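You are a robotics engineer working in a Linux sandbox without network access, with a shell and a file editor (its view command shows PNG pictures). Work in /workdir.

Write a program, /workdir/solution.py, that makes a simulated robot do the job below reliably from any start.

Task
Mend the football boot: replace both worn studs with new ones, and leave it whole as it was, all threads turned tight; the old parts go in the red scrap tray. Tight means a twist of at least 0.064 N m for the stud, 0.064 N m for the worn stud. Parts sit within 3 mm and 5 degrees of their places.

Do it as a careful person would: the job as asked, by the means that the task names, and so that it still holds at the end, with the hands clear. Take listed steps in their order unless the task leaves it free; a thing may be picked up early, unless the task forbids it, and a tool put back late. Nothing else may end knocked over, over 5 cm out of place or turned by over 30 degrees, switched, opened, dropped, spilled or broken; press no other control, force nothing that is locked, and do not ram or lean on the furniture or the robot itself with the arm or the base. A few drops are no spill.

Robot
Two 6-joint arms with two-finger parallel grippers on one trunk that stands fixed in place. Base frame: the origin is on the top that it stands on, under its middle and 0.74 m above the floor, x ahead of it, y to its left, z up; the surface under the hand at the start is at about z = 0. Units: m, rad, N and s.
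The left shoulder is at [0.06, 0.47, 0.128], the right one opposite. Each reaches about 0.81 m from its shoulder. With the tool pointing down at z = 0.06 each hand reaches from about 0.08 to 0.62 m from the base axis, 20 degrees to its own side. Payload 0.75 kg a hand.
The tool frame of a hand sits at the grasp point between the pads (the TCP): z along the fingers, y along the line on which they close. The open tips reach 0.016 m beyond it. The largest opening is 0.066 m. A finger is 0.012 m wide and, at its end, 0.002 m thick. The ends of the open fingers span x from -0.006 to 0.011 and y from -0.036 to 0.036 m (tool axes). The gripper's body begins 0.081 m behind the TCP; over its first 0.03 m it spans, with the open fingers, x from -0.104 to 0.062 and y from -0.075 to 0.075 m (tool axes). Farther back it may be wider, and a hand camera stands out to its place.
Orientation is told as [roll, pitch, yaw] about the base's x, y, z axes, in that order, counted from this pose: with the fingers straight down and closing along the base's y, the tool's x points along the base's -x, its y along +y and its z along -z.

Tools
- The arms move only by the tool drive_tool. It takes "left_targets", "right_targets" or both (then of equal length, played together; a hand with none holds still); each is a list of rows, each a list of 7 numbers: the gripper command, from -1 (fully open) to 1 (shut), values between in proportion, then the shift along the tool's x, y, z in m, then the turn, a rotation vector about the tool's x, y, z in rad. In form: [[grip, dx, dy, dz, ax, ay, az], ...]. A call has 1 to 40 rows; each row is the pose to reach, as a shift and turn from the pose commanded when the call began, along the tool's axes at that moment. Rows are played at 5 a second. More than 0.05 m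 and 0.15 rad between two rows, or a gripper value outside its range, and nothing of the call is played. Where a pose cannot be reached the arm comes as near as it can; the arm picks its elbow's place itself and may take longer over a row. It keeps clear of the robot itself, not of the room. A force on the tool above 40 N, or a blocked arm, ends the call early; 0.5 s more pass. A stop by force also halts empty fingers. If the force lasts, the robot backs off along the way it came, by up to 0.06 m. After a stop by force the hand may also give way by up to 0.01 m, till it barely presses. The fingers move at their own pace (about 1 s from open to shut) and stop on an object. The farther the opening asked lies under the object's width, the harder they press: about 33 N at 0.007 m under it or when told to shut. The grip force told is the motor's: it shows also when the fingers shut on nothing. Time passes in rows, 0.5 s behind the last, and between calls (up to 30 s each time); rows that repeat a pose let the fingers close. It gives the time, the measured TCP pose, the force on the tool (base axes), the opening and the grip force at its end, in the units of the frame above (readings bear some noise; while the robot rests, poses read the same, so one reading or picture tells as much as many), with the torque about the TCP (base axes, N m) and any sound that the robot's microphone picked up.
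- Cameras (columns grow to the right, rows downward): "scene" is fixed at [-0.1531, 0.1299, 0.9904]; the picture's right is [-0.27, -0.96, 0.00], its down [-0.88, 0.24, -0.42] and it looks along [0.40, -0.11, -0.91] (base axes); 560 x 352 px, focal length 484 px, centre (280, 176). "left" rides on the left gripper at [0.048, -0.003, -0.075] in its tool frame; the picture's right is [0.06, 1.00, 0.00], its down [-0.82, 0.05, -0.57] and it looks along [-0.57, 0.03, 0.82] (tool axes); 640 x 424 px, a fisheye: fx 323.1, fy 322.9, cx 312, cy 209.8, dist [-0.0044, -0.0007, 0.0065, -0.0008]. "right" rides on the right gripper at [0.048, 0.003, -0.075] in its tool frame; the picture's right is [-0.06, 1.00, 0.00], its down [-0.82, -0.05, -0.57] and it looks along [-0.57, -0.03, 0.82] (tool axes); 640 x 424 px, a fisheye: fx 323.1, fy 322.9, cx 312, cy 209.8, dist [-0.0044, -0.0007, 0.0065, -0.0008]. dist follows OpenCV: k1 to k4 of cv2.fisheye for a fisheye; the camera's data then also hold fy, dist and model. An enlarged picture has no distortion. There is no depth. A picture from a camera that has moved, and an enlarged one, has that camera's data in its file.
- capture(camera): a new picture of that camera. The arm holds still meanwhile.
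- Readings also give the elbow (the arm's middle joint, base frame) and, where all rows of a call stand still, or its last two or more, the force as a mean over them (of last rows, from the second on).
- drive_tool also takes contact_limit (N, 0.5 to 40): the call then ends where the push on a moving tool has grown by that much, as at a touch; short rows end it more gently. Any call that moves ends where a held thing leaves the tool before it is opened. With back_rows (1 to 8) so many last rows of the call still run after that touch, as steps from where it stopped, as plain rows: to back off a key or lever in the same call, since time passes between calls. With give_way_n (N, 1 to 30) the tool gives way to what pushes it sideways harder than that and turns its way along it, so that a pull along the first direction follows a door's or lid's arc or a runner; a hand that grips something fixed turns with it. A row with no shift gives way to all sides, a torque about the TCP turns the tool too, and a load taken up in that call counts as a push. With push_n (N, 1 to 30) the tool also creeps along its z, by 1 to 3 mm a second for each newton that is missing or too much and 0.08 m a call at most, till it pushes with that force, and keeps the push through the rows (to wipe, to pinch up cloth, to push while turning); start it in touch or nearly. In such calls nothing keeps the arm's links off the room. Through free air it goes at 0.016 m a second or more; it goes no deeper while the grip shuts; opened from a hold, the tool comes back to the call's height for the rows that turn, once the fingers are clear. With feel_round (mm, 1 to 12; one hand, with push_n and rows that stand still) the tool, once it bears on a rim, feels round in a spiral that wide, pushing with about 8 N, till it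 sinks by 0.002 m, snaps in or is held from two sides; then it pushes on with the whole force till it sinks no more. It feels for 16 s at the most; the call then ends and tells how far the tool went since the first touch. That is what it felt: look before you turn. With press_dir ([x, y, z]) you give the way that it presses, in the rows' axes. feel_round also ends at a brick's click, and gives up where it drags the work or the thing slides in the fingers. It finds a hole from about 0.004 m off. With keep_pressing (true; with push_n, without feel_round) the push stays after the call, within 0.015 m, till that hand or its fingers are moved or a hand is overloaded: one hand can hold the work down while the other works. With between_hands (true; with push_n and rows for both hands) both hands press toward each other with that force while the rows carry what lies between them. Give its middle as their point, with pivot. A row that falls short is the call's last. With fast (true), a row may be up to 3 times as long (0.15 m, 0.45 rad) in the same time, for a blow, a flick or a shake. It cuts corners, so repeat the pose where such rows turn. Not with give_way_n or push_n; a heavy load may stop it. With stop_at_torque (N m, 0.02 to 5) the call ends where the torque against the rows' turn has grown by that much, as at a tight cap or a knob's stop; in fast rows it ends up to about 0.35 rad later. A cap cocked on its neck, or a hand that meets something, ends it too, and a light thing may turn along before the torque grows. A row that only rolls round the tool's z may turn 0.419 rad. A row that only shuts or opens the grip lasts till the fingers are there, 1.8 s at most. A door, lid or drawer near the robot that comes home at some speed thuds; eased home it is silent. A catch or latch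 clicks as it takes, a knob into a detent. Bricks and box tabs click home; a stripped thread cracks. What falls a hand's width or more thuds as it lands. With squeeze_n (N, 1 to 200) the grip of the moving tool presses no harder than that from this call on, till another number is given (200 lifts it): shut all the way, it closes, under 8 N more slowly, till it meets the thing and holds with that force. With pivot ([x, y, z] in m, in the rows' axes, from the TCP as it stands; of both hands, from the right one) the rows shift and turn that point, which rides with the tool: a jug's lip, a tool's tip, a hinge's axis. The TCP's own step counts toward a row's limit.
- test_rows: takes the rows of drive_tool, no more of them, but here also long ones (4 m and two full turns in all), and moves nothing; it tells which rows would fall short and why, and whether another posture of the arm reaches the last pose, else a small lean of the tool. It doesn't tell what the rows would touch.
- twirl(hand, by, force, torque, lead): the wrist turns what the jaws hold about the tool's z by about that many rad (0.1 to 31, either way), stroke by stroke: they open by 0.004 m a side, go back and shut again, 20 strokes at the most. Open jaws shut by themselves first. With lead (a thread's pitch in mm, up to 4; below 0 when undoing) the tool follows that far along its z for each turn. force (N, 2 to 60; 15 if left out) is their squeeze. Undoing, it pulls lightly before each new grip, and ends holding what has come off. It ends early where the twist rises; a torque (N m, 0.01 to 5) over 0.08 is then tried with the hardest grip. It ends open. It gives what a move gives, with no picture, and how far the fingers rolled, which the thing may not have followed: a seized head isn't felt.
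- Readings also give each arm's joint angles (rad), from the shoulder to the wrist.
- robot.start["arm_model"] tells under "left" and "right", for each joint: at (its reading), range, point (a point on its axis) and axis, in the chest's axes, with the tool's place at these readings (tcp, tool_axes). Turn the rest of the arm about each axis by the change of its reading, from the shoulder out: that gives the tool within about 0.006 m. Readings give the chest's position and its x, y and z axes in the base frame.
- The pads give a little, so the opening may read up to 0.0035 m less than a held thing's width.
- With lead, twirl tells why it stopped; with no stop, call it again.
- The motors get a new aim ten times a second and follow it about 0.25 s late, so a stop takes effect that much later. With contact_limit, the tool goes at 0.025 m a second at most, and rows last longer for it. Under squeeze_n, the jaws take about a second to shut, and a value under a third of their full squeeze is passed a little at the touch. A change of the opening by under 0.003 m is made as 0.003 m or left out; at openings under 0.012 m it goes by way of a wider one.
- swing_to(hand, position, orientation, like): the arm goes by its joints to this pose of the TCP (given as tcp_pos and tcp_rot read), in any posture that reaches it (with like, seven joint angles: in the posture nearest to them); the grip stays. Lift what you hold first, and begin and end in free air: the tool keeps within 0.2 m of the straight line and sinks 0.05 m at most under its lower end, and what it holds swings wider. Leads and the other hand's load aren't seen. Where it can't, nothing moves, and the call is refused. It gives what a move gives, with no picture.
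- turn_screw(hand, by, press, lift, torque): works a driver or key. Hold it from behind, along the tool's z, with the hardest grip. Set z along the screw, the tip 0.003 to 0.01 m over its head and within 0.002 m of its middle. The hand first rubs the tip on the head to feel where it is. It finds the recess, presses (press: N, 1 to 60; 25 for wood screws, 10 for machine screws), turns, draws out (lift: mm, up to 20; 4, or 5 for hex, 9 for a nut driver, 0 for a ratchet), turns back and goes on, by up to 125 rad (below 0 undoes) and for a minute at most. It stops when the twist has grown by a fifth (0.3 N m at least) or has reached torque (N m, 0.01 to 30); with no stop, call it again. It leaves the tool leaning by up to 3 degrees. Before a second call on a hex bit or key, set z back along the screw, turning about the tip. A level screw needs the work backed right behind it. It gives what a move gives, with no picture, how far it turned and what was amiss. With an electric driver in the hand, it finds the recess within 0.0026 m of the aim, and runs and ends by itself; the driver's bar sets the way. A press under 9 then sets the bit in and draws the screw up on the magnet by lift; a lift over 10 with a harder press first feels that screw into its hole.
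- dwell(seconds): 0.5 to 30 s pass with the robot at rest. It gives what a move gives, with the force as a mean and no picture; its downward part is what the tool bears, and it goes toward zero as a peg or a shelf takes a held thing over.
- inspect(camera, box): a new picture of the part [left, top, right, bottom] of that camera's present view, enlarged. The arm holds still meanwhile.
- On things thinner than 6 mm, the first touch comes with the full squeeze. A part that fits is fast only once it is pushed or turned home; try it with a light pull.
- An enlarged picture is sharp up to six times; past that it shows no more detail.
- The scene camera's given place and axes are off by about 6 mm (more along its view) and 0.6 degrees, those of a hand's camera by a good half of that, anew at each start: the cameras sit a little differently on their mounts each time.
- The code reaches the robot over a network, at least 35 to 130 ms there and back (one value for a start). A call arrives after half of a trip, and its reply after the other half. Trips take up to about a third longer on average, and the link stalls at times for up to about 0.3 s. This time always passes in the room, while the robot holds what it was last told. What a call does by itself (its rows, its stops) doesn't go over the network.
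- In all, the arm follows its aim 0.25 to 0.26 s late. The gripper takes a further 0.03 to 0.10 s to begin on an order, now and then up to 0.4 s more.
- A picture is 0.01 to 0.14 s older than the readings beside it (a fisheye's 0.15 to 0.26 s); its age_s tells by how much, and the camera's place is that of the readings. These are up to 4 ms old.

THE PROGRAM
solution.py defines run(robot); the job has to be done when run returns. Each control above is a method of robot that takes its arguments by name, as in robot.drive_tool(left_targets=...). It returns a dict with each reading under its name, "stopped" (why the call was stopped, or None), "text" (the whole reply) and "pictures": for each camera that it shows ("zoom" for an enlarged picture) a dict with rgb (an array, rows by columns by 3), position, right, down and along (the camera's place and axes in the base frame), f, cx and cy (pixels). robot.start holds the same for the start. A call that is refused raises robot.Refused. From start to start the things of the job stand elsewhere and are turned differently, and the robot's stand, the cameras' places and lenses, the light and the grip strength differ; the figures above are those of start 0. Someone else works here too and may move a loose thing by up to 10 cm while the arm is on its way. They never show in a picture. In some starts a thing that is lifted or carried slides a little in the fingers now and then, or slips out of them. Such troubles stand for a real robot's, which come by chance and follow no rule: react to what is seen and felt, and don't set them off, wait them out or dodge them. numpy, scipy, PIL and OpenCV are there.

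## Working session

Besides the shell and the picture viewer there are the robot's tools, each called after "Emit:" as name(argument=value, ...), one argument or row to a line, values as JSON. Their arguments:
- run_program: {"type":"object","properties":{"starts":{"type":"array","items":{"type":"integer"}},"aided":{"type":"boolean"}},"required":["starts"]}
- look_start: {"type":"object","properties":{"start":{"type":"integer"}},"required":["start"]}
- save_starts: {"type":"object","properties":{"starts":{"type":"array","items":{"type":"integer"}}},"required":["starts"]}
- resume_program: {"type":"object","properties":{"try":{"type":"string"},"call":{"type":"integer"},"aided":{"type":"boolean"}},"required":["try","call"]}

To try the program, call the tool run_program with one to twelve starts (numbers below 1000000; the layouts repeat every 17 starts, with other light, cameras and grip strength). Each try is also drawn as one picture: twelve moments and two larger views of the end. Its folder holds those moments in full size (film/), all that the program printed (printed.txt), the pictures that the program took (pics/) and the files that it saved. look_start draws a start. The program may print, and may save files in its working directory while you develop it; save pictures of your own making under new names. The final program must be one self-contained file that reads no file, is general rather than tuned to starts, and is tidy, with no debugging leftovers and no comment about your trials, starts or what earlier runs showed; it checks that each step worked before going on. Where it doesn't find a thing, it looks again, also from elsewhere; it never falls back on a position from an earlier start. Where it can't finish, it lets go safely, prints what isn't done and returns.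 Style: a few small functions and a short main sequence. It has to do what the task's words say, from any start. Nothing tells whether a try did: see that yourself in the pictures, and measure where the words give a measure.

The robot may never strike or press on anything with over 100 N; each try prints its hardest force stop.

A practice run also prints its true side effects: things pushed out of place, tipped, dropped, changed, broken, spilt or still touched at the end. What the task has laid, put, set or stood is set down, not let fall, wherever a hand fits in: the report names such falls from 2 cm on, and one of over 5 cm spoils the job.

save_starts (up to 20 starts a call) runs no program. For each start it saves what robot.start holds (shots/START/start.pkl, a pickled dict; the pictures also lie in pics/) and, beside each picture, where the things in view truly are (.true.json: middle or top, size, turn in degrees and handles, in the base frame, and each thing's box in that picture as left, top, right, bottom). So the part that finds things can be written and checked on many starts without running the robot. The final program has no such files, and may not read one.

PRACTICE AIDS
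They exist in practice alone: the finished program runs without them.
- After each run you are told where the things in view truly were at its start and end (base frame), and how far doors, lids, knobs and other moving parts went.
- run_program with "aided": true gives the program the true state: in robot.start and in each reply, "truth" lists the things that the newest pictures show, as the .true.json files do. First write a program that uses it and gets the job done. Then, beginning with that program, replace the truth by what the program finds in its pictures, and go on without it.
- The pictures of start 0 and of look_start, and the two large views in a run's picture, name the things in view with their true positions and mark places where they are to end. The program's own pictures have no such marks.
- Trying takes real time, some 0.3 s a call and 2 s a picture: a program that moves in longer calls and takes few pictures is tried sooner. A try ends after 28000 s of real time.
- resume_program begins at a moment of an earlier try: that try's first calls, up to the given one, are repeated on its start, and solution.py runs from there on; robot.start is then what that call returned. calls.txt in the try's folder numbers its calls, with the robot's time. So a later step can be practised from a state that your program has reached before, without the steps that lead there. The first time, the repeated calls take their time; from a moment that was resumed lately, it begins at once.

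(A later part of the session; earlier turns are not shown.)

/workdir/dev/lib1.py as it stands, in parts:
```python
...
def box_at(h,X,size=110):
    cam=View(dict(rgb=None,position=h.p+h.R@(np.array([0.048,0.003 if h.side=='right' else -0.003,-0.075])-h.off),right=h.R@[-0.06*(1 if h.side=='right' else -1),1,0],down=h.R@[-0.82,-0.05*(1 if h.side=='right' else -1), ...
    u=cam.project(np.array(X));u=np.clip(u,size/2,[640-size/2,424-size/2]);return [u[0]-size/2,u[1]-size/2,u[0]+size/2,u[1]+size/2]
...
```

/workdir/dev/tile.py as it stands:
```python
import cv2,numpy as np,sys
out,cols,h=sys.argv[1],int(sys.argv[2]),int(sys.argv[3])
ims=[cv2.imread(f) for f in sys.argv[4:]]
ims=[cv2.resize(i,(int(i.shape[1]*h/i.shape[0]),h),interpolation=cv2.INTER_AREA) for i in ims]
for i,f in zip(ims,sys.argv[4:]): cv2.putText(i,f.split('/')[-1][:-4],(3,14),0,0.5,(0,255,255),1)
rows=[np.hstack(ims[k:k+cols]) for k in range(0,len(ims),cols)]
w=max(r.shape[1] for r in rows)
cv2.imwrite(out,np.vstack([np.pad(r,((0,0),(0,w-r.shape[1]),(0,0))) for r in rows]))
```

View /workdir/dev/t.png

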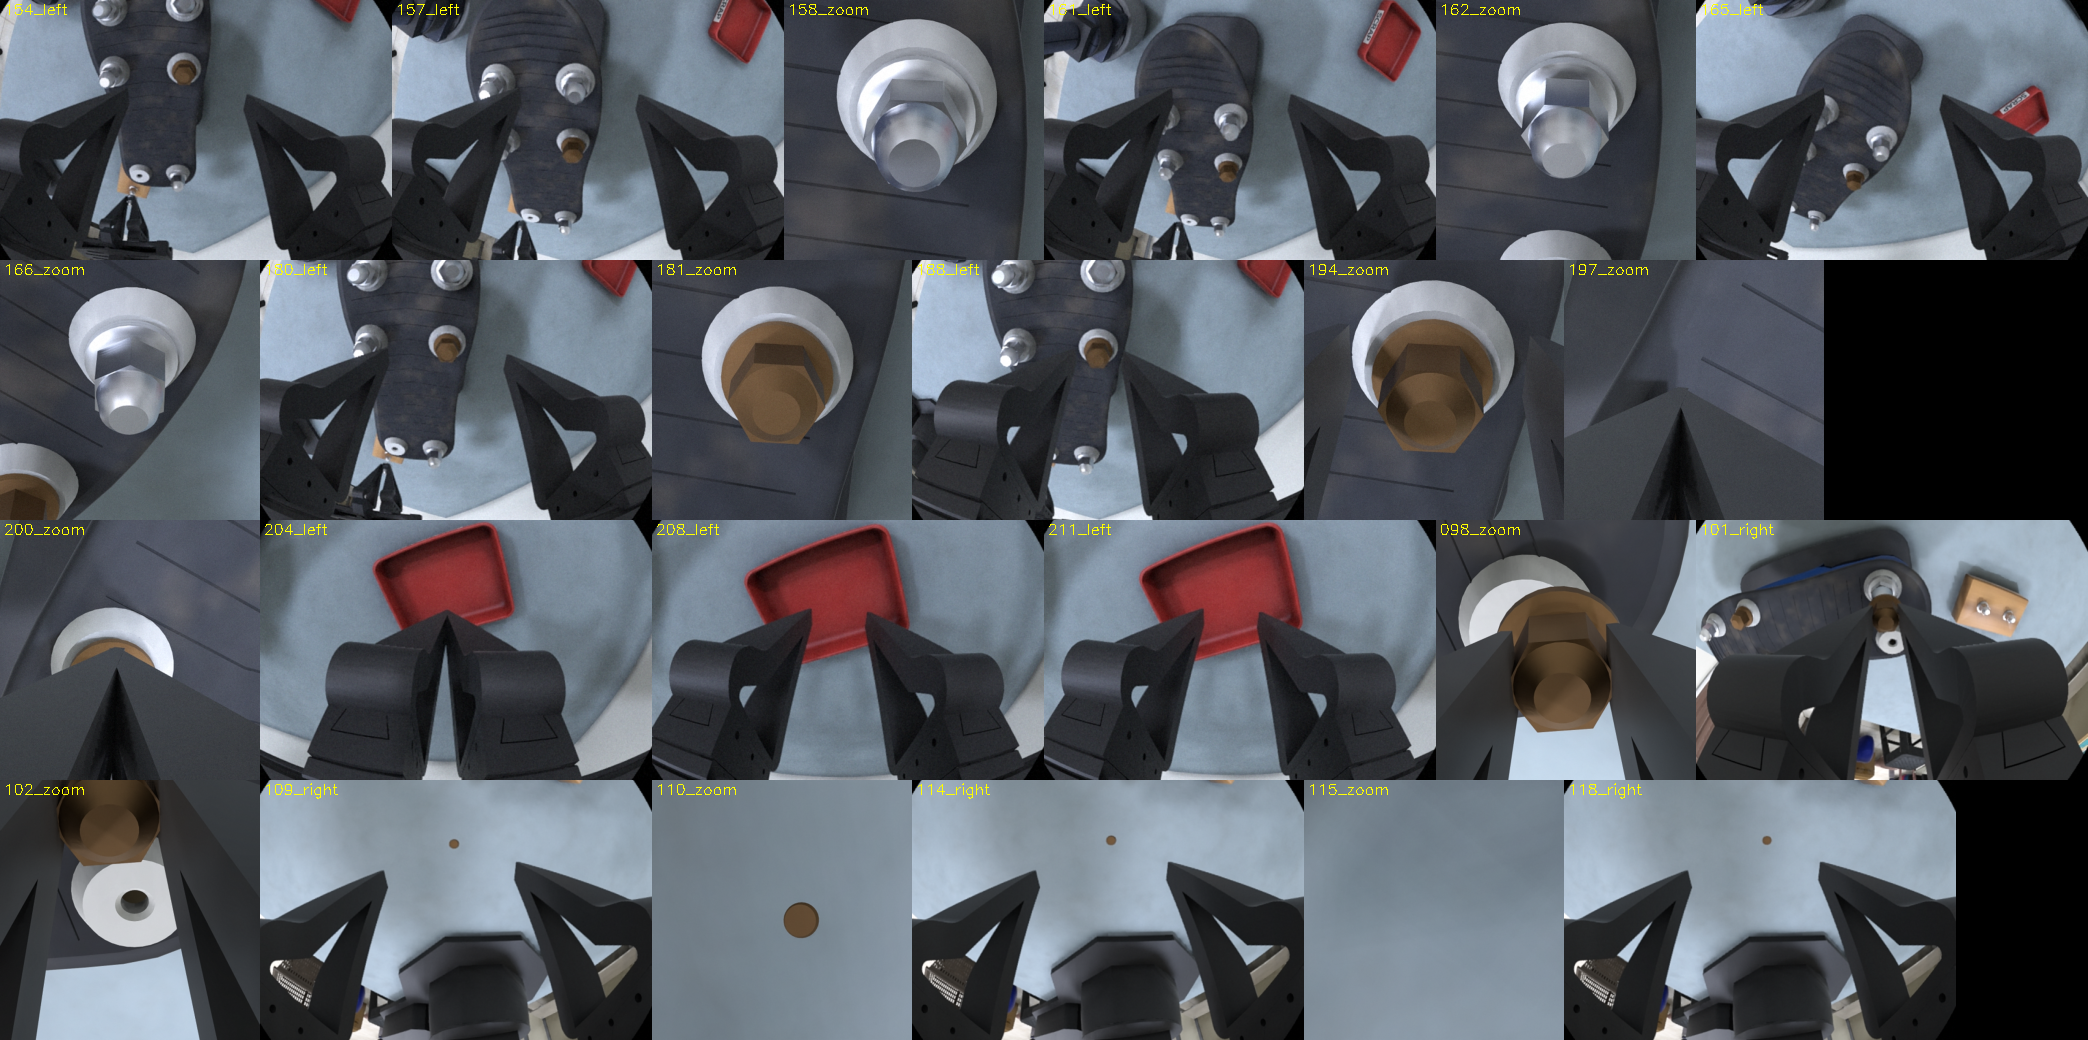

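```bash
mkdir -p /workdir/src && cd /workdir && cat > src/a_base.py <<'EOF'
"""Mends a football boot: the worn studs go into the scrap tray, new ones are screwed in tight.

The boot stands sole up. The left hand serves the tray, the right hand serves the block of
new studs, and the hand that is nearer to a socket does the turning there. The arms' readings
are too rough for such small parts, so each hand corrects them by what its own camera sees.
"""
import cv2
import numpy as np
from scipy.optimize import least_squares
from scipy.spatial.transform import Rotation

# The boot's frame lies on the table, with x towards the heel. Each socket sits in a white boss.
SOCKETS = np.array([[101, 21, 148], [101, -21, 148], [-15, 28, 148],
                    [-15, -28, 148], [-65, 28, 148], [-65, -26, 148]]) * 1e-3
BOSS_RADIUS, BOSS_HEIGHT = 0.013, 0.0056
BOOT_SIZE = np.array([0.27, 0.12, 0.166])
BLOCK_SIZE = np.array([0.11, 0.07, 0.03])
TRAY_SIZE = np.array([0.11, 0.09, 0.025])
TRAY_FLOOR = 0.004

# A stud's frame lies under its flange, with z along its axis and x through a face of its hexagon.
NEW, WORN = 0.018, 0.0145  # how high each kind stands
SHANK = 0.005
PITCH = 0.001
FACE = np.pi / 3

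X, Y, Z = np.eye(3)


class Trouble(Exception):
    """A step could not be done."""


# ---------------------------------------------------------------- geometry

def rotation(vector):
    return Rotation.from_rotvec(vector).as_matrix()


def turn_between(first, second):
    """The rotation vector, in base axes, that takes one pose's axes to another's."""
    return Rotation.from_matrix(second[:3, :3] @ first[:3, :3].T).as_rotvec()


def pose(origin=(0, 0, 0), turn=(0, 0, 0)):
    """The 4 x 4 pose, or stack of poses, with this origin and rotation vector."""
    origin, turn = np.broadcast_arrays(np.asarray(origin, float), np.asarray(turn, float))
    result = np.tile(np.eye(4), origin.shape[:-1] + (1, 1))
    result[..., :3, :3] = rotation(turn.reshape(-1, 3).copy()).reshape(turn.shape + (3,))
    result[..., :3, 3] = origin
    return result


def moved(frame, shift=(0, 0, 0), turn=(0, 0, 0), pivot=None):
    """The frame turned about a pivot (its own origin if none is given), then shifted."""
    pivot = frame[:3, 3] if pivot is None else pivot
    return pose(pivot + shift, turn) @ pose(-pivot) @ frame


def placed(frame, points):
    """Points of a frame, or of each of a stack of frames, in the frame's parent."""
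    return points @ np.swapaxes(frame[..., :3, :3], -1, -2) + frame[..., None, :3, 3].squeeze(
        -2 if frame.ndim == 2 else ())


def heading(frame):
    return np.arctan2(-frame[0, 1], frame[1, 1])


def wrap(angle, period=2 * np.pi):
    return (angle + period / 2) % period - period / 2


def grid(*axes):
    return np.stack(np.meshgrid(*axes, indexing="ij"), -1)


def circle(radius, height, count):
    """Points on a level circle about the z axis, and their outward directions."""
    angles = np.arange(count) * 2 * np.pi / count
    outward = np.stack([np.cos(angles), np.sin(angles), 0 * angles], 1)
    return radius * outward + height * Z, outward


EOF
cat > src/b_see.py <<'EOF'
# ---------------------------------------------------------------- pictures

class View:
    """A picture with the pose and lens of its camera."""

    def __init__(self, picture):
        self.rgb = np.asarray(picture["rgb"], np.float32)
        axes = np.transpose([picture["right"], picture["down"], picture["along"]])
        self.pose = pose(picture["position"], Rotation.from_matrix(axes).as_rotvec())
        self.focal = np.array([picture["f"], picture.get("fy", picture["f"])])
        self.centre = np.array([picture["cx"], picture["cy"]]) - 0.5
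        self.dist = picture["dist"] if picture.get("model") == "fisheye" else None

    @property
    def eye(self):
        return self.pose[:3, 3]

    def project(self, points):
        local = (points - self.eye) @ self.pose[:3, :3]
        if self.dist is None:
            scale = 1 / np.maximum(local[..., 2], 1e-6)
        else:
            radius = np.hypot(local[..., 0], local[..., 1]) + 1e-12
            angle = np.arctan2(radius, local[..., 2])
            scale = angle * np.polyval([*self.dist[::-1], 1], angle ** 2) / radius
        return local[..., :2] * scale[..., None] * self.focal + self.centre

    def edges(self, frame, points, tangents):
        """Where edges of a frame lie in the picture, and the unit normals there."""
        pixels = self.project(placed(frame, points))
        along = self.project(placed(frame, points + 1e-4 * tangents)) - pixels
        along /= np.linalg.norm(along, axis=-1, keepdims=True) + 1e-12
        return pixels, along[..., ::-1] * [-1, 1]


def blurred(image, sigma):
    return cv2.GaussianBlur(image, (0, 0), sigma)


def sample(image, pixels, border=cv2.BORDER_CONSTANT):
    rows = pixels.reshape(-1, pixels.shape[-2], 2).astype(np.float32)
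    parts = [cv2.remap(image, rows[i:i + 30000], None, cv2.INTER_LINEAR, borderMode=border)
             for i in range(0, len(rows), 30000)]
    return np.concatenate(parts).reshape(pixels.shape[:-1] + image.shape[2:])


def slopes(image, sigma):
    """A function that gives each channel's slope at some pixels along some normals."""
    soft = blurred(image, sigma).reshape(image.shape[:2] + (-1,))
    down, right = np.gradient(soft * sigma, axis=(0, 1))
    return lambda pixels, normals: (sample(right, pixels) * normals[..., :1]
                                    + sample(down, pixels) * normals[..., 1:])


# ---------------------------------------------------------------- finding things roughly

CELL = 0.002
TABLE = grid(np.arange(-0.1, 0.65, CELL), np.arange(-0.56, 0.56, CELL))


def overhead(view, height):
    """The picture redrawn from straight above, true to scale for things at this height."""
    return sample(view.rgb, view.project(np.dstack([TABLE, np.full(TABLE.shape[:2], height)])))


def ring_mean(image, inner, outer):
    steps = np.arange(-round(outer / CELL), round(outer / CELL) + 1) * CELL
    radius = np.linalg.norm(grid(steps, steps), axis=-1)
    kernel = np.float32((radius >= inner) & (radius <= outer))
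    return cv2.filter2D(image, -1, kernel / kernel.sum())


def hues(image):
    """How much red exceeds green, and green exceeds blue, whatever the brightness."""
    red, green, blue = np.moveaxis(image / (image.sum(-1, keepdims=True) + 30), -1, 0)
    return red - green, green - blue


def find_boot(view):
    """The boot's frame, from the pattern of white bosses on its dark sole; None if not seen."""
    light = np.log(overhead(view, SOCKETS[0, 2]).max(2) + 15)
    spots = ring_mean(light, 0, 0.011) - np.log(ring_mean(np.exp(3 * light), 0.016, 0.02)) / 3
    spots = np.pad(np.clip(spots, -0.3, 0.7), 60)
    best, boot = 1.5, None
    for yaw in np.radians(np.arange(0, 360, 1.5)):
        cells = np.round(placed(pose(turn=yaw * Z), SOCKETS)[:, :2] / CELL).astype(int) + 60
        score = sum(spots[i:i + light.shape[0], j:j + light.shape[1]] for i, j in cells)
        if score.max() > best:
            best, boot = score.max(), pose([*TABLE.reshape(-1, 2)[score.argmax()], 0], yaw * Z)
    return boot


def brownness(view, frame, points):
    """How brown the picture is about each of these points of a frame."""
    patches = points[:, None] + circle(0.003, 0, 8)[0]
    return sum(hues(sample(view.rgb, view.project(placed(frame, patches))).mean(1)))


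def find_box(mask, size):
    """The frame of the patch in a mask from above that is most like a box of this size."""
    mask = cv2.morphologyEx(np.uint8(mask), cv2.MORPH_OPEN, np.ones((2, 2)), anchor=(-1, -1))
    best, box = 0.05, None
    for outline in cv2.findContours(mask, cv2.RETR_EXTERNAL, cv2.CHAIN_APPROX_SIMPLE)[0]:
        points = TABLE[outline[:, 0, 1], outline[:, 0, 0]].astype(np.float32)
        middle, sides, angle = cv2.minAreaRect(points)
        misfit = np.abs(np.sort(sides)[::-1] - size[:2]).sum()
        if misfit < best:
            yaw = np.radians(angle + 90 * (sides[1] > sides[0]))
            best, box = misfit, pose([*middle, 0], yaw * Z)
    return box


def find_tray(view):
    orange, yellow = hues(overhead(view, TRAY_SIZE[2] * 0.7))
    return find_box((orange > 0.18) & (yellow < 0.25 * orange), TRAY_SIZE)


def is_wood(image):
    orange, yellow = hues(image)
    return (orange + yellow > 0.15) & (yellow > 0.4 * orange) & (orange > 0.3 * yellow)


def find_block(view):
    return find_box(is_wood(overhead(view, BLOCK_SIZE[2])), BLOCK_SIZE)


EOF
cat > dev/ts.py <<'EOF'
import sys,pickle,json,time
sys.path.insert(0,'/workdir')
exec(open('/workdir/src/a_base.py').read()+open('/workdir/src/b_see.py').read())
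np.set_printoptions(precision=3,suppress=True,linewidth=170)
import glob
for d in sorted(glob.glob('/workdir/shots/*'),key=lambda s:int(s.split('/')[-1])):
    s=pickle.load(open(d+'/start.pkl','rb'));v=View(s['pictures']['scene'])
    th={}
    for c in ('scene','left','right'):
        for t in json.load(open(f'{d}/pics/000_{c}.true.json'))['things']:
            if 'centre' in t: th[t['name']]=t
    t0=time.time();out=[d.split('/')[-1]]
    for name,f,per in (('football boot',find_boot,2*np.pi),('red scrap tray',find_tray,np.pi),('stud block',find_block,np.pi)):
        T=f(v)
        if T is None: out.append(name+' NONE');continue
        out.append('%s %.0f'%(((T[:2,3]-th[name]['centre'][:2])*1e3).round(),np.degrees(wrap(heading(T)-np.radians(th[name]['yaw']),per))))
        if f is find_boot: out.append(str(brownness(v,T,SOCKETS+0.008*Z).round(2)))
    print(*out,'%.1fs'%(time.time()-t0),sep=' | ')
EOF
python3 dev/ts.py
```

```text
0 | [-11.   3.] -0 | [-0.04  0.17  0.17 -0.04 -0.03 -0.03] | [-7. -1.] 0 | [-9. 10.] 1 | 0.2s
1 | [-9.  2.] 1 | [0.04 0.22 0.22 0.03 0.03 0.02] | [-4.  6.] -1 | [-6.  9.] 1 | 0.2s
2 | [-10.   1.] 1 | [0.02 0.19 0.21 0.01 0.02 0.01] | [-6.  5.] 0 | [-9.  9.] 1 | 0.2s
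3 | [-3. -2.] 1 | [0.   0.19 0.2  0.   0.02 0.01] | [4. 1.] 0 | [3. 3.] 1 | 0.2s
4 | [-3.  6.] -0 | [-0.04  0.13  0.16 -0.05 -0.04 -0.04] | [ 5. 10.] 0 | [ 2. 10.] -1 | 0.2s
5 | [ 2. -3.] 1 | [0.02 0.21 0.21 0.02 0.03 0.02] | [10.  3.] -0 | [8. 3.] 1 | 0.2s
6 | [-8. -5.] -1 | [0.02 0.22 0.22 0.03 0.03 0.03] | [-18.  -5.] 2 | [-2.  0.] 1 | 0.2s
7 | [-4. -5.] 1 | [0.02 0.19 0.2  0.02 0.02 0.01] | [-1. -2.] -0 | [0. 2.] 1 | 0.2s
8 | [-2. -5.] -0 | [0.01 0.2  0.21 0.01 0.02 0.01] | [ 8. -0.] -2 | [-3. -2.] 0 | 0.2s
9 | [ 6. -2.] 0 | [-0.03  0.16  0.17 -0.04 -0.03 -0.03] | [13.  1.] -1 | [9. 4.] -2 | 0.2s
10 | [-14.   0.] 0 | [-0.01  0.18  0.19 -0.01  0.   -0.01] | [-8. -0.] -1 | [-16.   6.] -1 | 0.3s
11 | [-4.  5.] 0 | [0.02 0.21 0.22 0.02 0.02 0.02] | [6. 7.] -1 | [ 0. 12.] 0 | 0.3s
12 | [14. -3.] 0 | [0.01 0.19 0.19 0.02 0.   0.01] | [16. -1.] 0 | [15.  1.] -1 | 0.3s
13 | [ 6. -1.] -1 | [0.04 0.23 0.22 0.02 0.02 0.02] | [12.  2.] 0 | [9. 6.] 0 | 0.2s
14 | [9. 2.] 0 | [0.02 0.22 0.22 0.02 0.04 0.03] | [14.  7.] 0 | [13.  2.] -0 | 0.3s
15 | [-13.  -2.] -0 | [-0.03  0.16  0.17 -0.02 -0.03 -0.02] | [-10.   2.] 0 | [-6. -0.] -0 | 0.2s
16 | [13.  4.] 0 | [-0.06  0.12  0.13 -0.04 -0.05 -0.05] | [19.  6.] -1 | stud block NONE | 0.2s
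```

```bash
cd /workdir && python3 - <<'EOF'
import re
s=open('src/a_base.py').read()
a=s.index('def placed');b=s.index('def heading')
s=s[:a]+'''def placed(frame, points):
    """Points of a frame, or of each of a stack of frames, in the frame's parent."""
    return points @ np.swapaxes(frame[..., :3, :3], -1, -2) + frame[..., None, :3, 3]


def origin(frame):
    return frame[:3, 3]


def unit(vectors):
    return vectors / (np.linalg.norm(vectors, axis=-1, keepdims=True) + 1e-12)


'''+s[b:]
s=s.replace('''def pose(origin=(0, 0, 0), turn=(0, 0, 0)):
    """The 4 x 4 pose, or stack of poses, with this origin and rotation vector."""
    origin, turn = np.broadcast_arrays(np.asarray(origin, float), np.asarray(turn, float))
    result = np.tile(np.eye(4), origin.shape[:-1] + (1, 1))
    result[..., :3, :3] = rotation(turn.reshape(-1, 3).copy()).reshape(turn.shape + (3,))
    result[..., :3, 3] = origin
''','''def pose(place=(0, 0, 0), turn=(0, 0, 0)):
    """The 4 x 4 pose, or stack of poses, with this place and rotation vector."""
    result = np.tile(np.eye(4), np.broadcast(place, turn).shape[:-1] + (1, 1))
    result[..., :3, :3] = Rotation.from_rotvec(turn).as_matrix()
    result[..., :3, 3] = place
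''').replace('''def rotation(vector):
    return Rotation.from_rotvec(vector).as_matrix()


''','').replace('''import numpy as np
''','''import numpy as np
from numpy.linalg import inv, norm
''').replace('np.linalg.norm','norm').replace('''    return np.stack(np.meshgrid(*axes, indexing="ij"), -1)''','''    """All combinations of these coordinates, one to a row."""
    return np.stack(np.meshgrid(*axes, indexing="ij"), -1).reshape(-1, len(axes))''')
open('src/a_base.py','w').write(s)
EOF
cat > src/b_see.py <<'EOF'
# ---------------------------------------------------------------- pictures

class View:
    """A picture with the pose and lens of its camera."""

    def __init__(self, picture):
        self.rgb = np.asarray(picture["rgb"], np.float32)
        axes = np.transpose([picture["right"], picture["down"], picture["along"]])
        self.pose = pose(picture["position"], Rotation.from_matrix(axes).as_rotvec())
        self.focal = np.array([picture["f"], picture.get("fy", picture["f"])])
        self.centre = np.array([picture["cx"], picture["cy"]]) - 0.5
        self.dist = picture["dist"] if picture.get("model") == "fisheye" else None

    def project(self, points):
        local = (points - origin(self.pose)) @ self.pose[:3, :3]
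        if self.dist is None:
            scale = 1 / np.maximum(local[..., 2], 1e-6)
        else:
            radius = np.hypot(local[..., 0], local[..., 1]) + 1e-12
            angle = np.arctan2(radius, local[..., 2])
            scale = angle * np.polyval([*self.dist[::-1], 1], angle ** 2) / radius
        return local[..., :2] * scale[..., None] * self.focal + self.centre

    def edges(self, frame, points, tangents):
        """Where edges of a frame lie in the picture, and their normals there."""
        pixels = self.project(placed(frame, points))
        along = self.project(placed(frame, points + 1e-4 * tangents)) - pixels
        return pixels, unit(along)[..., ::-1] * [-1, 1]


def blurred(image, sigma):
    return cv2.GaussianBlur(image, (0, 0), sigma)


def sample(image, pixels, border=cv2.BORDER_CONSTANT):
    rows = pixels.reshape(-1, pixels.shape[-2], 2).astype(np.float32)
    parts = [cv2.remap(image, rows[i:i + 30000], None, cv2.INTER_LINEAR, borderMode=border)
             for i in range(0, len(rows), 30000)]
    return np.concatenate(parts).reshape(pixels.shape[:-1] + image.shape[2:])


def hues(colours):
    """How much red exceeds green, and green exceeds blue, whatever the brightness."""
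    red, green, blue = np.moveaxis(colours / (colours.sum(-1, keepdims=True) + 30), -1, 0)
    return red - green, green - blue


def is_brown(colours):
    orange, yellow = hues(colours)
    return (orange + yellow > 0.12) & (yellow > 0.4 * orange) & (orange > 0.3 * yellow)


# ---------------------------------------------------------------- finding things roughly

CELL = 0.002
TABLE = grid(np.arange(-50, 330), np.arange(-280, 280), [0]).reshape(380, 560, 3) * CELL


def overhead(view, height):
    """The picture redrawn from straight above, true to scale for things at this height."""
    return sample(view.rgb, view.project(TABLE + height * Z))


def ring_mean(image, inner, outer):
    steps = np.arange(-round(outer / CELL), round(outer / CELL) + 1) * CELL
    radius = np.hypot(steps, steps[:, None])
    kernel = np.float32((radius >= inner) & (radius <= outer))
    return cv2.filter2D(np.float32(image), -1, kernel / kernel.sum())


def find_boot(view):
    """The boot's frame, from the pattern of white bosses on its dark sole; None if not seen."""
    light = np.log(overhead(view, SOCKETS[0, 2]).max(2) + 15)
    spots = ring_mean(light, 0, 0.011) - np.log(ring_mean(np.exp(3 * light), 0.016, 0.02)) / 3
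    spots = np.pad(np.clip(spots, -0.3, 0.7), 60)
    best, boot = 1.5, None
    for yaw in np.radians(np.arange(0, 360, 1.5)):
        cells = np.round(placed(pose(turn=yaw * Z), SOCKETS)[:, :2] / CELL).astype(int) + 60
        score = sum(spots[i:i + light.shape[0], j:j + light.shape[1]] for i, j in cells)
        if score.max() > best:
            best, boot = score.max(), pose(TABLE.reshape(-1, 3)[score.argmax()], yaw * Z)
    return boot


def find_worn(view, boot):
    """The sockets whose studs are brown, not bright metal."""
    patch = circle(0.003, 0.008, 8)[0]
    colours = sample(view.rgb, view.project(placed(boot @ pose(SOCKETS), patch))).mean(1)
    brownness = sum(hues(colours))
    return [int(index) for index in np.flatnonzero(brownness > np.median(brownness) + 0.08)]


def find_box(mask, size):
    """The frame of the patch in a mask from above that is most like a box of this size."""
    mask = cv2.morphologyEx(np.uint8(mask), cv2.MORPH_OPEN, np.ones((3, 3)))
    best, box = 0.05, None
    for outline in cv2.findContours(mask, cv2.RETR_EXTERNAL, cv2.CHAIN_APPROX_SIMPLE)[0]:
        points = TABLE[outline[:, 0, 1], outline[:, 0, 0], :2]
        middle, sides, angle = cv2.minAreaRect(np.float32(points))
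        misfit = np.abs(np.sort(sides)[::-1] - size[:2]).sum()
        if misfit < best:
            yaw = np.radians(angle + 90 * (sides[1] > sides[0]))
            best, box = misfit, pose([*middle, 0], yaw * Z)
    return box


def find_tray(view):
    orange, yellow = hues(overhead(view, 0.7 * TRAY_SIZE[2]))
    return find_box((orange > 0.18) & (yellow < 0.25 * orange), TRAY_SIZE)


def find_block(view):
    return find_box(is_brown(overhead(view, BLOCK_SIZE[2])), BLOCK_SIZE)


def find_spares(view):
    """The frames of the new studs that stand on the block; None if none is seen."""
    block = find_block(view)
    if block is None:
        return None
    image = overhead(view, BLOCK_SIZE[2] + 0.006)
    metal = ring_mean(~is_brown(image) & (image.max(2) > 40), 0, 0.009)
    spares = []
    for hole in placed(block, np.array([-0.025 * X, 0.025 * X])):
        near = metal * (norm(TABLE - hole, axis=2) < 0.013)
        if near.max() > 0.3:
            middle = TABLE[near > 0.85 * near.max()].mean(0)
            spares.append(pose(middle + BLOCK_SIZE[2] * Z, heading(block) * Z))
    return spares or None


# ---------------------------------------------------------------- measuring things closely

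def refine(view, frame, outline, strength, spans, firmness):
    """Snaps a frame's outline to the picture's edges, looking as far as each span (pixels) in
    turn. Gives the frame, the outline's points, and which of them lie on an edge."""
    expected = frame
    for span in spans:
        points, tangents = outline(frame)
        pixels, normals = view.edges(frame, points, tangents)
        steps = np.arange(-span, span + 0.1, 0.25)
        profile = strength(pixels[:, None] + steps[:, None] * normals[:, None], normals[:, None])
        peak, height = steps[profile.argmax(1), None], profile.max(1, keepdims=True)
        crest = np.maximum(profile - 0.7 * height, 0) * (np.abs(steps - peak) < 1.5) + 1e-9
        targets = pixels + normals * (crest @ steps / crest.sum(1))[:, None]
        weights = ((np.abs(peak) < span) * (height > 2) * np.sqrt(np.minimum(height / 8, 1)))[:, 0]

        def misfit(change):
            trial = moved(frame, change[:3] * 1e-3, change[3:] * 1e-2, origin(view.pose))
            gaps = ((view.project(placed(trial, points)) - targets) * normals).sum(1) * weights
            soft = span / 5 * np.sign(gaps) * np.sqrt(np.log1p((5 * gaps / span) ** 2))
            return np.r_[soft, 0.01 * change[:3], firmness * turn_between(expected, trial)]

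        result = least_squares(misfit, np.zeros(6), method="lm")
        frame = moved(frame, result.x[:3] * 1e-3, result.x[3:] * 1e-2, origin(view.pose))
    return frame, points, (weights > 0) & (np.abs(result.fun[:-6]) < 0.2 * span)


def seek_boot(view, boot):
    """The frame near a rough one at which the white bosses best fit the picture."""
    white = blurred(view.rgb.min(2), 2)
    rings = np.array([circle(0.011, -0.003, 12)[0], circle(0.017, -0.006, 12)[0]])
    points = (SOCKETS[:, None, None] + rings).reshape(-1, 3)
    spread = np.array([0.012, 0.012, 0.008, 0.05, 0.05, 0.05])
    random, middle, cloud = np.random.default_rng(0), np.zeros(6), np.diag(spread ** 2)
    for _ in range(8):
        tries = random.multivariate_normal(middle, cloud, 2000)
        frames = moved(boot, tries[:, :3], tries[:, 3:], origin(view.pose))
        shades = sample(white, view.project(placed(frames, points)), cv2.BORDER_REPLICATE)
        inner, outer = shades.reshape(-1, len(SOCKETS), 2, 12).mean(3).T
        score = norm(np.maximum(inner - outer, 0), axis=0) - 0.5 * ((tries / spread) ** 2).sum(1)
        best = tries[score.argsort()[-40:]]
        middle, cloud = best.mean(0), 1.3 * np.cov(best.T)
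    return moved(boot, middle[:3], middle[3:], origin(view.pose))


def fit_boot(view, boot, firmness):
    """The boot's frame from the rims of its bosses, and how many bosses bear it out."""
    white = blurred(view.rgb.min(2), 0.6)
    rim, outward = circle(BOSS_RADIUS, -BOSS_HEIGHT, 72)
    points, outward = (SOCKETS[:, None] + rim).reshape(-1, 3), np.tile(outward, (len(SOCKETS), 1))

    def outline(frame):
        sight = unit(origin(inv(frame) @ view.pose) - points)
        seen = (sight * (outward + 0.45 * Z)).sum(1) > 0.09
        return points[seen], np.cross(Z, outward[seen])

    def strength(pixels, normals):
        deep, inner, outer, far = (sample(white, pixels + k * normals) for k in (-3, -0.5, 0.5, 3))
        return np.maximum(inner - outer, 0) * (far < 0.6 * deep) * (far > 0) * (deep - far > 25)

    boot, points, matched = refine(view, boot, outline, strength, (9, 6, 4, 3, 2.5), firmness)
    counts = (norm(points[matched, None] - SOCKETS, axis=2) < 0.02).sum(0)
    return boot, int((counts >= 12).sum())


def stud_outline(eye, top):
    """Points and tangents of the edges of a stud that show from an eye in the stud's frame."""
    toward = unit(eye * [1, 1, 0])
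    disc, outward = circle(0.0036, top, 36)
    parts = [(disc, np.cross(Z, outward))]
    for height, facing in ((0.0018, 0), (0, 0.5)):
        rim, outward = circle(0.0092, height, 80)
        seen = outward @ toward > facing
        parts.append((rim[seen], np.cross(Z, outward[seen])))
    spread = np.linspace(-0.4, 0.4, 6)[:, None]
    faces, corners = circle(1, 0, 12)[0].reshape(6, 2, 3).swapaxes(0, 1)
    for face, corner in zip(faces, corners):
        along = np.tile(np.cross(Z, face), (6, 1))
        for height in (0.003, 0.0115):
            if face @ toward > 0.35 or 0 < top - height < 0.005:
                parts.append((0.0065 * face + 0.0075 * spread * along + height * Z, along))
        if corner @ toward > 0.3:
            parts.append((0.0075 * corner + (0.00725 + 0.0085 * spread) * Z, np.tile(Z, (6, 1))))
    return [np.concatenate(part) for part in zip(*parts)]


def contrast(view, sigma):
    """A function that tells how sharply the colour changes across given normals at given pixels."""
    down, right = np.gradient(blurred(view.rgb, sigma) * sigma, axis=(0, 1))
    return lambda pixels, normals: norm(sample(right, pixels) * normals[..., :1]
                                        + sample(down, pixels) * normals[..., 1:], axis=-1)


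def stud_guesses(view, stud, top, reach, leans):
    """Frames within reach of a rough one, and with these leans, whose flat top shows a rim."""
    tip = stud @ pose(top * Z)
    disc, outward = circle(0.0036, 0, 24)
    across = np.arange(-reach, reach, 0.00016)
    axes = np.array([*view.pose[:3, :2].T, unit(origin(tip) - origin(view.pose))])
    shifts = grid(across, across, np.linspace(-2, 2, 5) * reach) @ axes
    normals = view.edges(tip, disc, np.cross(Z, outward))[1]
    pixels = view.project(placed(tip, disc) + shifts[:, None])
    score = np.sqrt(contrast(view, 2.5)(pixels, normals)).mean(1).reshape(len(across), -1, 5)
    peaks = (score * (score == cv2.dilate(score, np.ones((7, 7))))).ravel().argsort()[-8:]
    return np.concatenate([moved(tip, shifts[peak]) @ pose(turn=leans) @ pose(-top * Z)
                           for peak in peaks])


def fit_stud(view, guesses, top, hand=None):
    """A stud's frame, starting from the best of some guesses; None if it doesn't show clearly.
    If a hand holds it, only the slot between the fingers is looked at."""
    def outline(frame):
        points, tangents = stud_outline(origin(inv(frame) @ view.pose), top)
        if hand is None:
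            return points, tangents
        clear = np.abs(placed(inv(hand.pose) @ frame, points)[:, 1]) < 0.0055
        return points[clear], tangents[clear]

    strength, best = contrast(view, 2.5), -1
    for spin in np.arange(12) * FACE / 12:
        frames = guesses @ pose(turn=spin * Z)
        score = np.sqrt(strength(*view.edges(frames, *outline(frames[len(frames) // 2])))).mean(1)
        if score.max() > best:
            best, stud = score.max(), frames[score.argmax()]
    stud, _, matched = refine(view, stud, outline, contrast(view, 1.3), (7, 4, 3, 3), 2)
    return stud if matched.mean() > 0.55 else None


def fingertip(view, side):
    """The pixels of the two inner corners of a dark fingertip in an enlarged picture of it."""
    shade = np.uint8(blurred(view.rgb.max(2), 1))
    dark = cv2.threshold(shade, 0, 1, cv2.THRESH_BINARY_INV + cv2.THRESH_OTSU)[1]
    outlines = cv2.findContours(dark, cv2.RETR_EXTERNAL, cv2.CHAIN_APPROX_NONE)[0]
    edge = max(outlines, key=cv2.contourArea)[:, 0].astype(float)
    near = edge[np.argmax(edge @ [0.6 * side, -0.8])]
    offset = (edge - near) * [side, 1]
    flank = offset[(offset[:, 1] >= 0) & (offset[:, 1] < 300) & (offset[:, 0] > -130)]
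    end = flank[flank[:, 1].argmax()]
    return near, near + flank[np.argmax(flank @ [end[1], -end[0]])] * [side, 1]


EOF
cat > dev/ts.py <<'EOF'
import sys,pickle,json,time,glob
exec(open('/workdir/src/a_base.py').read()+open('/workdir/src/b_see.py').read())
np.set_printoptions(precision=3,suppress=True,linewidth=170)
for d in sorted(glob.glob('/workdir/shots/*'),key=lambda s:int(s.split('/')[-1])):
    s=pickle.load(open(d+'/start.pkl','rb'));v=View(s['pictures']['scene'])
    th={};new=set()
    for c in ('scene','left','right'):
        for t in json.load(open(f'{d}/pics/000_{c}.true.json'))['things']:
            if 'centre' in t:
                th[t['name']]=t
                if t['name']=='stud' and t['centre'][2]<0.1:new.add(tuple(t['centre']))
    t0=time.time();out=[d.split('/')[-1]]
    for name,f,per in (('football boot',find_boot,2*np.pi),('red scrap tray',find_tray,np.pi),('stud block',find_block,np.pi)):
        T=f(v)
        if T is None: out.append(name+' NONE');continue
        out.append('%s %.0f'%(((T[:2,3]-th[name]['centre'][:2])*1e3).round(),np.degrees(wrap(heading(T)-np.radians(th[name]['yaw']),per))))
        if f is find_boot: out.append(str(find_worn(v,T)))
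    for S in find_spares(v) or []:
        e=np.array(list(new))[:,:2]-S[:2,3];out.append(str((-e[norm(e,axis=1).argmin()]*1e3).round()))
    for side in ('left','right'):
        h=View(s['pictures'][side]);b=th['football boot'];B=pose([*b['centre'][:2],0],np.radians(b['yaw'])*Z)
        B1=seek_boot(h,B);B2,n=fit_boot(h,B1,10);F=find_boot(h)
        out.append(f"{side[0]} n{n} tilt{np.degrees(B2[:2,2]).round(1)} glob {None if F is None else fit_boot(h,seek_boot(h,F),10)[1]}")
    print(*out,'%.1fs'%(time.time()-t0),sep=' | ')
EOF
python3 dev/ts.py; python3 dev/tile.py dev/t.png 4 300 shots/16/pics/000_scene.png shots/16/pics/000_{left,right}.png shots/{0,1,2}/pics/000_{left,right}.png shots/7/pics/000_left.png shots/12/pics/000_left.png
```

```text
0 | [-11.   3.] -0 | [1, 2] | [-9. -3.] 0 | [-12.   8.] 1 | [-8.  5.] | [-9.  4.] | l n3 tilt[1.  0.3] glob None | r n3 tilt[-0.6  4.8] glob None | 1.9s
1 | [-9.  2.] 1 | [1, 2] | [-6.  4.] -1 | [-8.  7.] 0 | [-9.  6.] | [-8.  6.] | l n4 tilt[0.8 1.6] glob None | r n6 tilt[-1.3  0.9] glob 6 | 2.1s
2 | [-10.   1.] 1 | [1, 2] | [-8.  3.] 0 | [-11.   7.] 1 | [-11.   6.] | [-10.   5.] | l n3 tilt[-3.1 -1.8] glob None | r n3 tilt[-3.7 -0.4] glob None | 2.0s
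3 | [-3. -2.] 1 | [1, 2] | [ 2. -1.] 0 | [2. 0.] 1 | [ 1. -1.] | [ 2. -1.] | l n6 tilt[-1.7 -2.9] glob None | r n6 tilt[ 0.9 -3.5] glob 6 | 2.3s
4 | [-3.  6.] -0 | [1, 2] | [3. 8.] 0 | [-1.  8.] -0 | [-2.  7.] | [-0.  7.] | l n2 tilt[-6.9 -1.1] glob None | r n3 tilt[-1.5 -0.2] glob None | 1.7s
5 | [ 2. -3.] 1 | [1, 2] | [8. 1.] -0 | [7. 1.] 0 | [ 8. -2.] | [ 8. -0.] | l n4 tilt[ 0.  -0.3] glob None | r n4 tilt[ 0.6 -2.9] glob 4 | 2.1s
6 | [-8. -5.] -1 | [1, 2] | [-20.  -7.] 2 | [-4. -2.] 1 | [-5. -5.] | [-5. -5.] | l n3 tilt[-0.7 -1.3] glob None | r n2 tilt[-0.8  1. ] glob None | 1.7s
7 | [-4. -5.] 1 | [1, 2] | [-3. -4.] -0 | [-2.  0.] 0 | [-2. -1.] | [-3. -1.] | l n2 tilt[-2.6  1.4] glob None | r n0 tilt[ 0.5 -0.3] glob None | 1.7s
8 | [-2. -5.] -0 | [1, 2] | [ 6. -2.] -2 | [-5. -3.] -0 | [-5. -7.] | [-4. -7.] | l n4 tilt[-0.4  0.2] glob 3 | r n4 tilt[-2.9  4.4] glob 4 | 2.8s
9 | [ 6. -2.] 0 | [1, 2] | [11. -1.] -1 | [8. 1.] -0 | [ 8. -1.] | [ 8. -1.] | l n6 tilt[-1.9  0.7] glob 6 | r n6 tilt[ 3.1 -2.4] glob 6 | 2.1s
10 | [-14.   0.] 0 | [1, 2] | [-10.  -2.] -1 | [-17.   4.] -0 | [-17.   4.] | [-17.   2.] | l n1 tilt[-0.7  2.9] glob None | r n3 tilt[-0.6 -0.8] glob None | 1.4s
11 | [-4.  5.] 0 | [1, 2] | [4. 5.] -1 | [-3. 11.] -1 | [-4.  6.] | [-4.  6.] | l n4 tilt[-2.2 -0.8] glob None | r n6 tilt[-0.9  1.1] glob None | 1.3s
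12 | [14. -3.] 0 | [1, 2] | [14. -3.] 0 | [13. -1.] -0 | [11. -2.] | [12. -2.] | l n0 tilt[1.9 1.5] glob None | r n0 tilt[-3.1 -2.3] glob None | 1.1s
13 | [ 6. -1.] -1 | [1, 2] | [10.  0.] 0 | [8. 4.] 0 | [7. 1.] | [7. 0.] | l n6 tilt[-0.4  0.6] glob 4 | r n5 tilt[ 2.9 -2.2] glob 5 | 2.1s
14 | [9. 2.] 0 | [1, 2] | [12.  5.] 0 | [11. -0.] -0 | [ 9. -2.] | [10. -1.] | l n6 tilt[-1.5 -0.2] glob 3 | r n4 tilt[ 2.  -3.2] glob 3 | 2.6s
15 | [-13.  -2.] -0 | [1, 2] | [-12.  -0.] 0 | [-8. -2.] 1 | [-9. -3.] | [-10.  -2.] | l n3 tilt[-2.5 -1.9] glob None | r n4 tilt[-1.9  1.4] glob None | 1.5s
16 | [13.  4.] 0 | [1, 2] | [17.  4.] -1 | stud block NONE | l n4 tilt[-3.4 -0.9] glob 4 | r n5 tilt[ 3.4 -3.1] glob 5 | 2.0s
```

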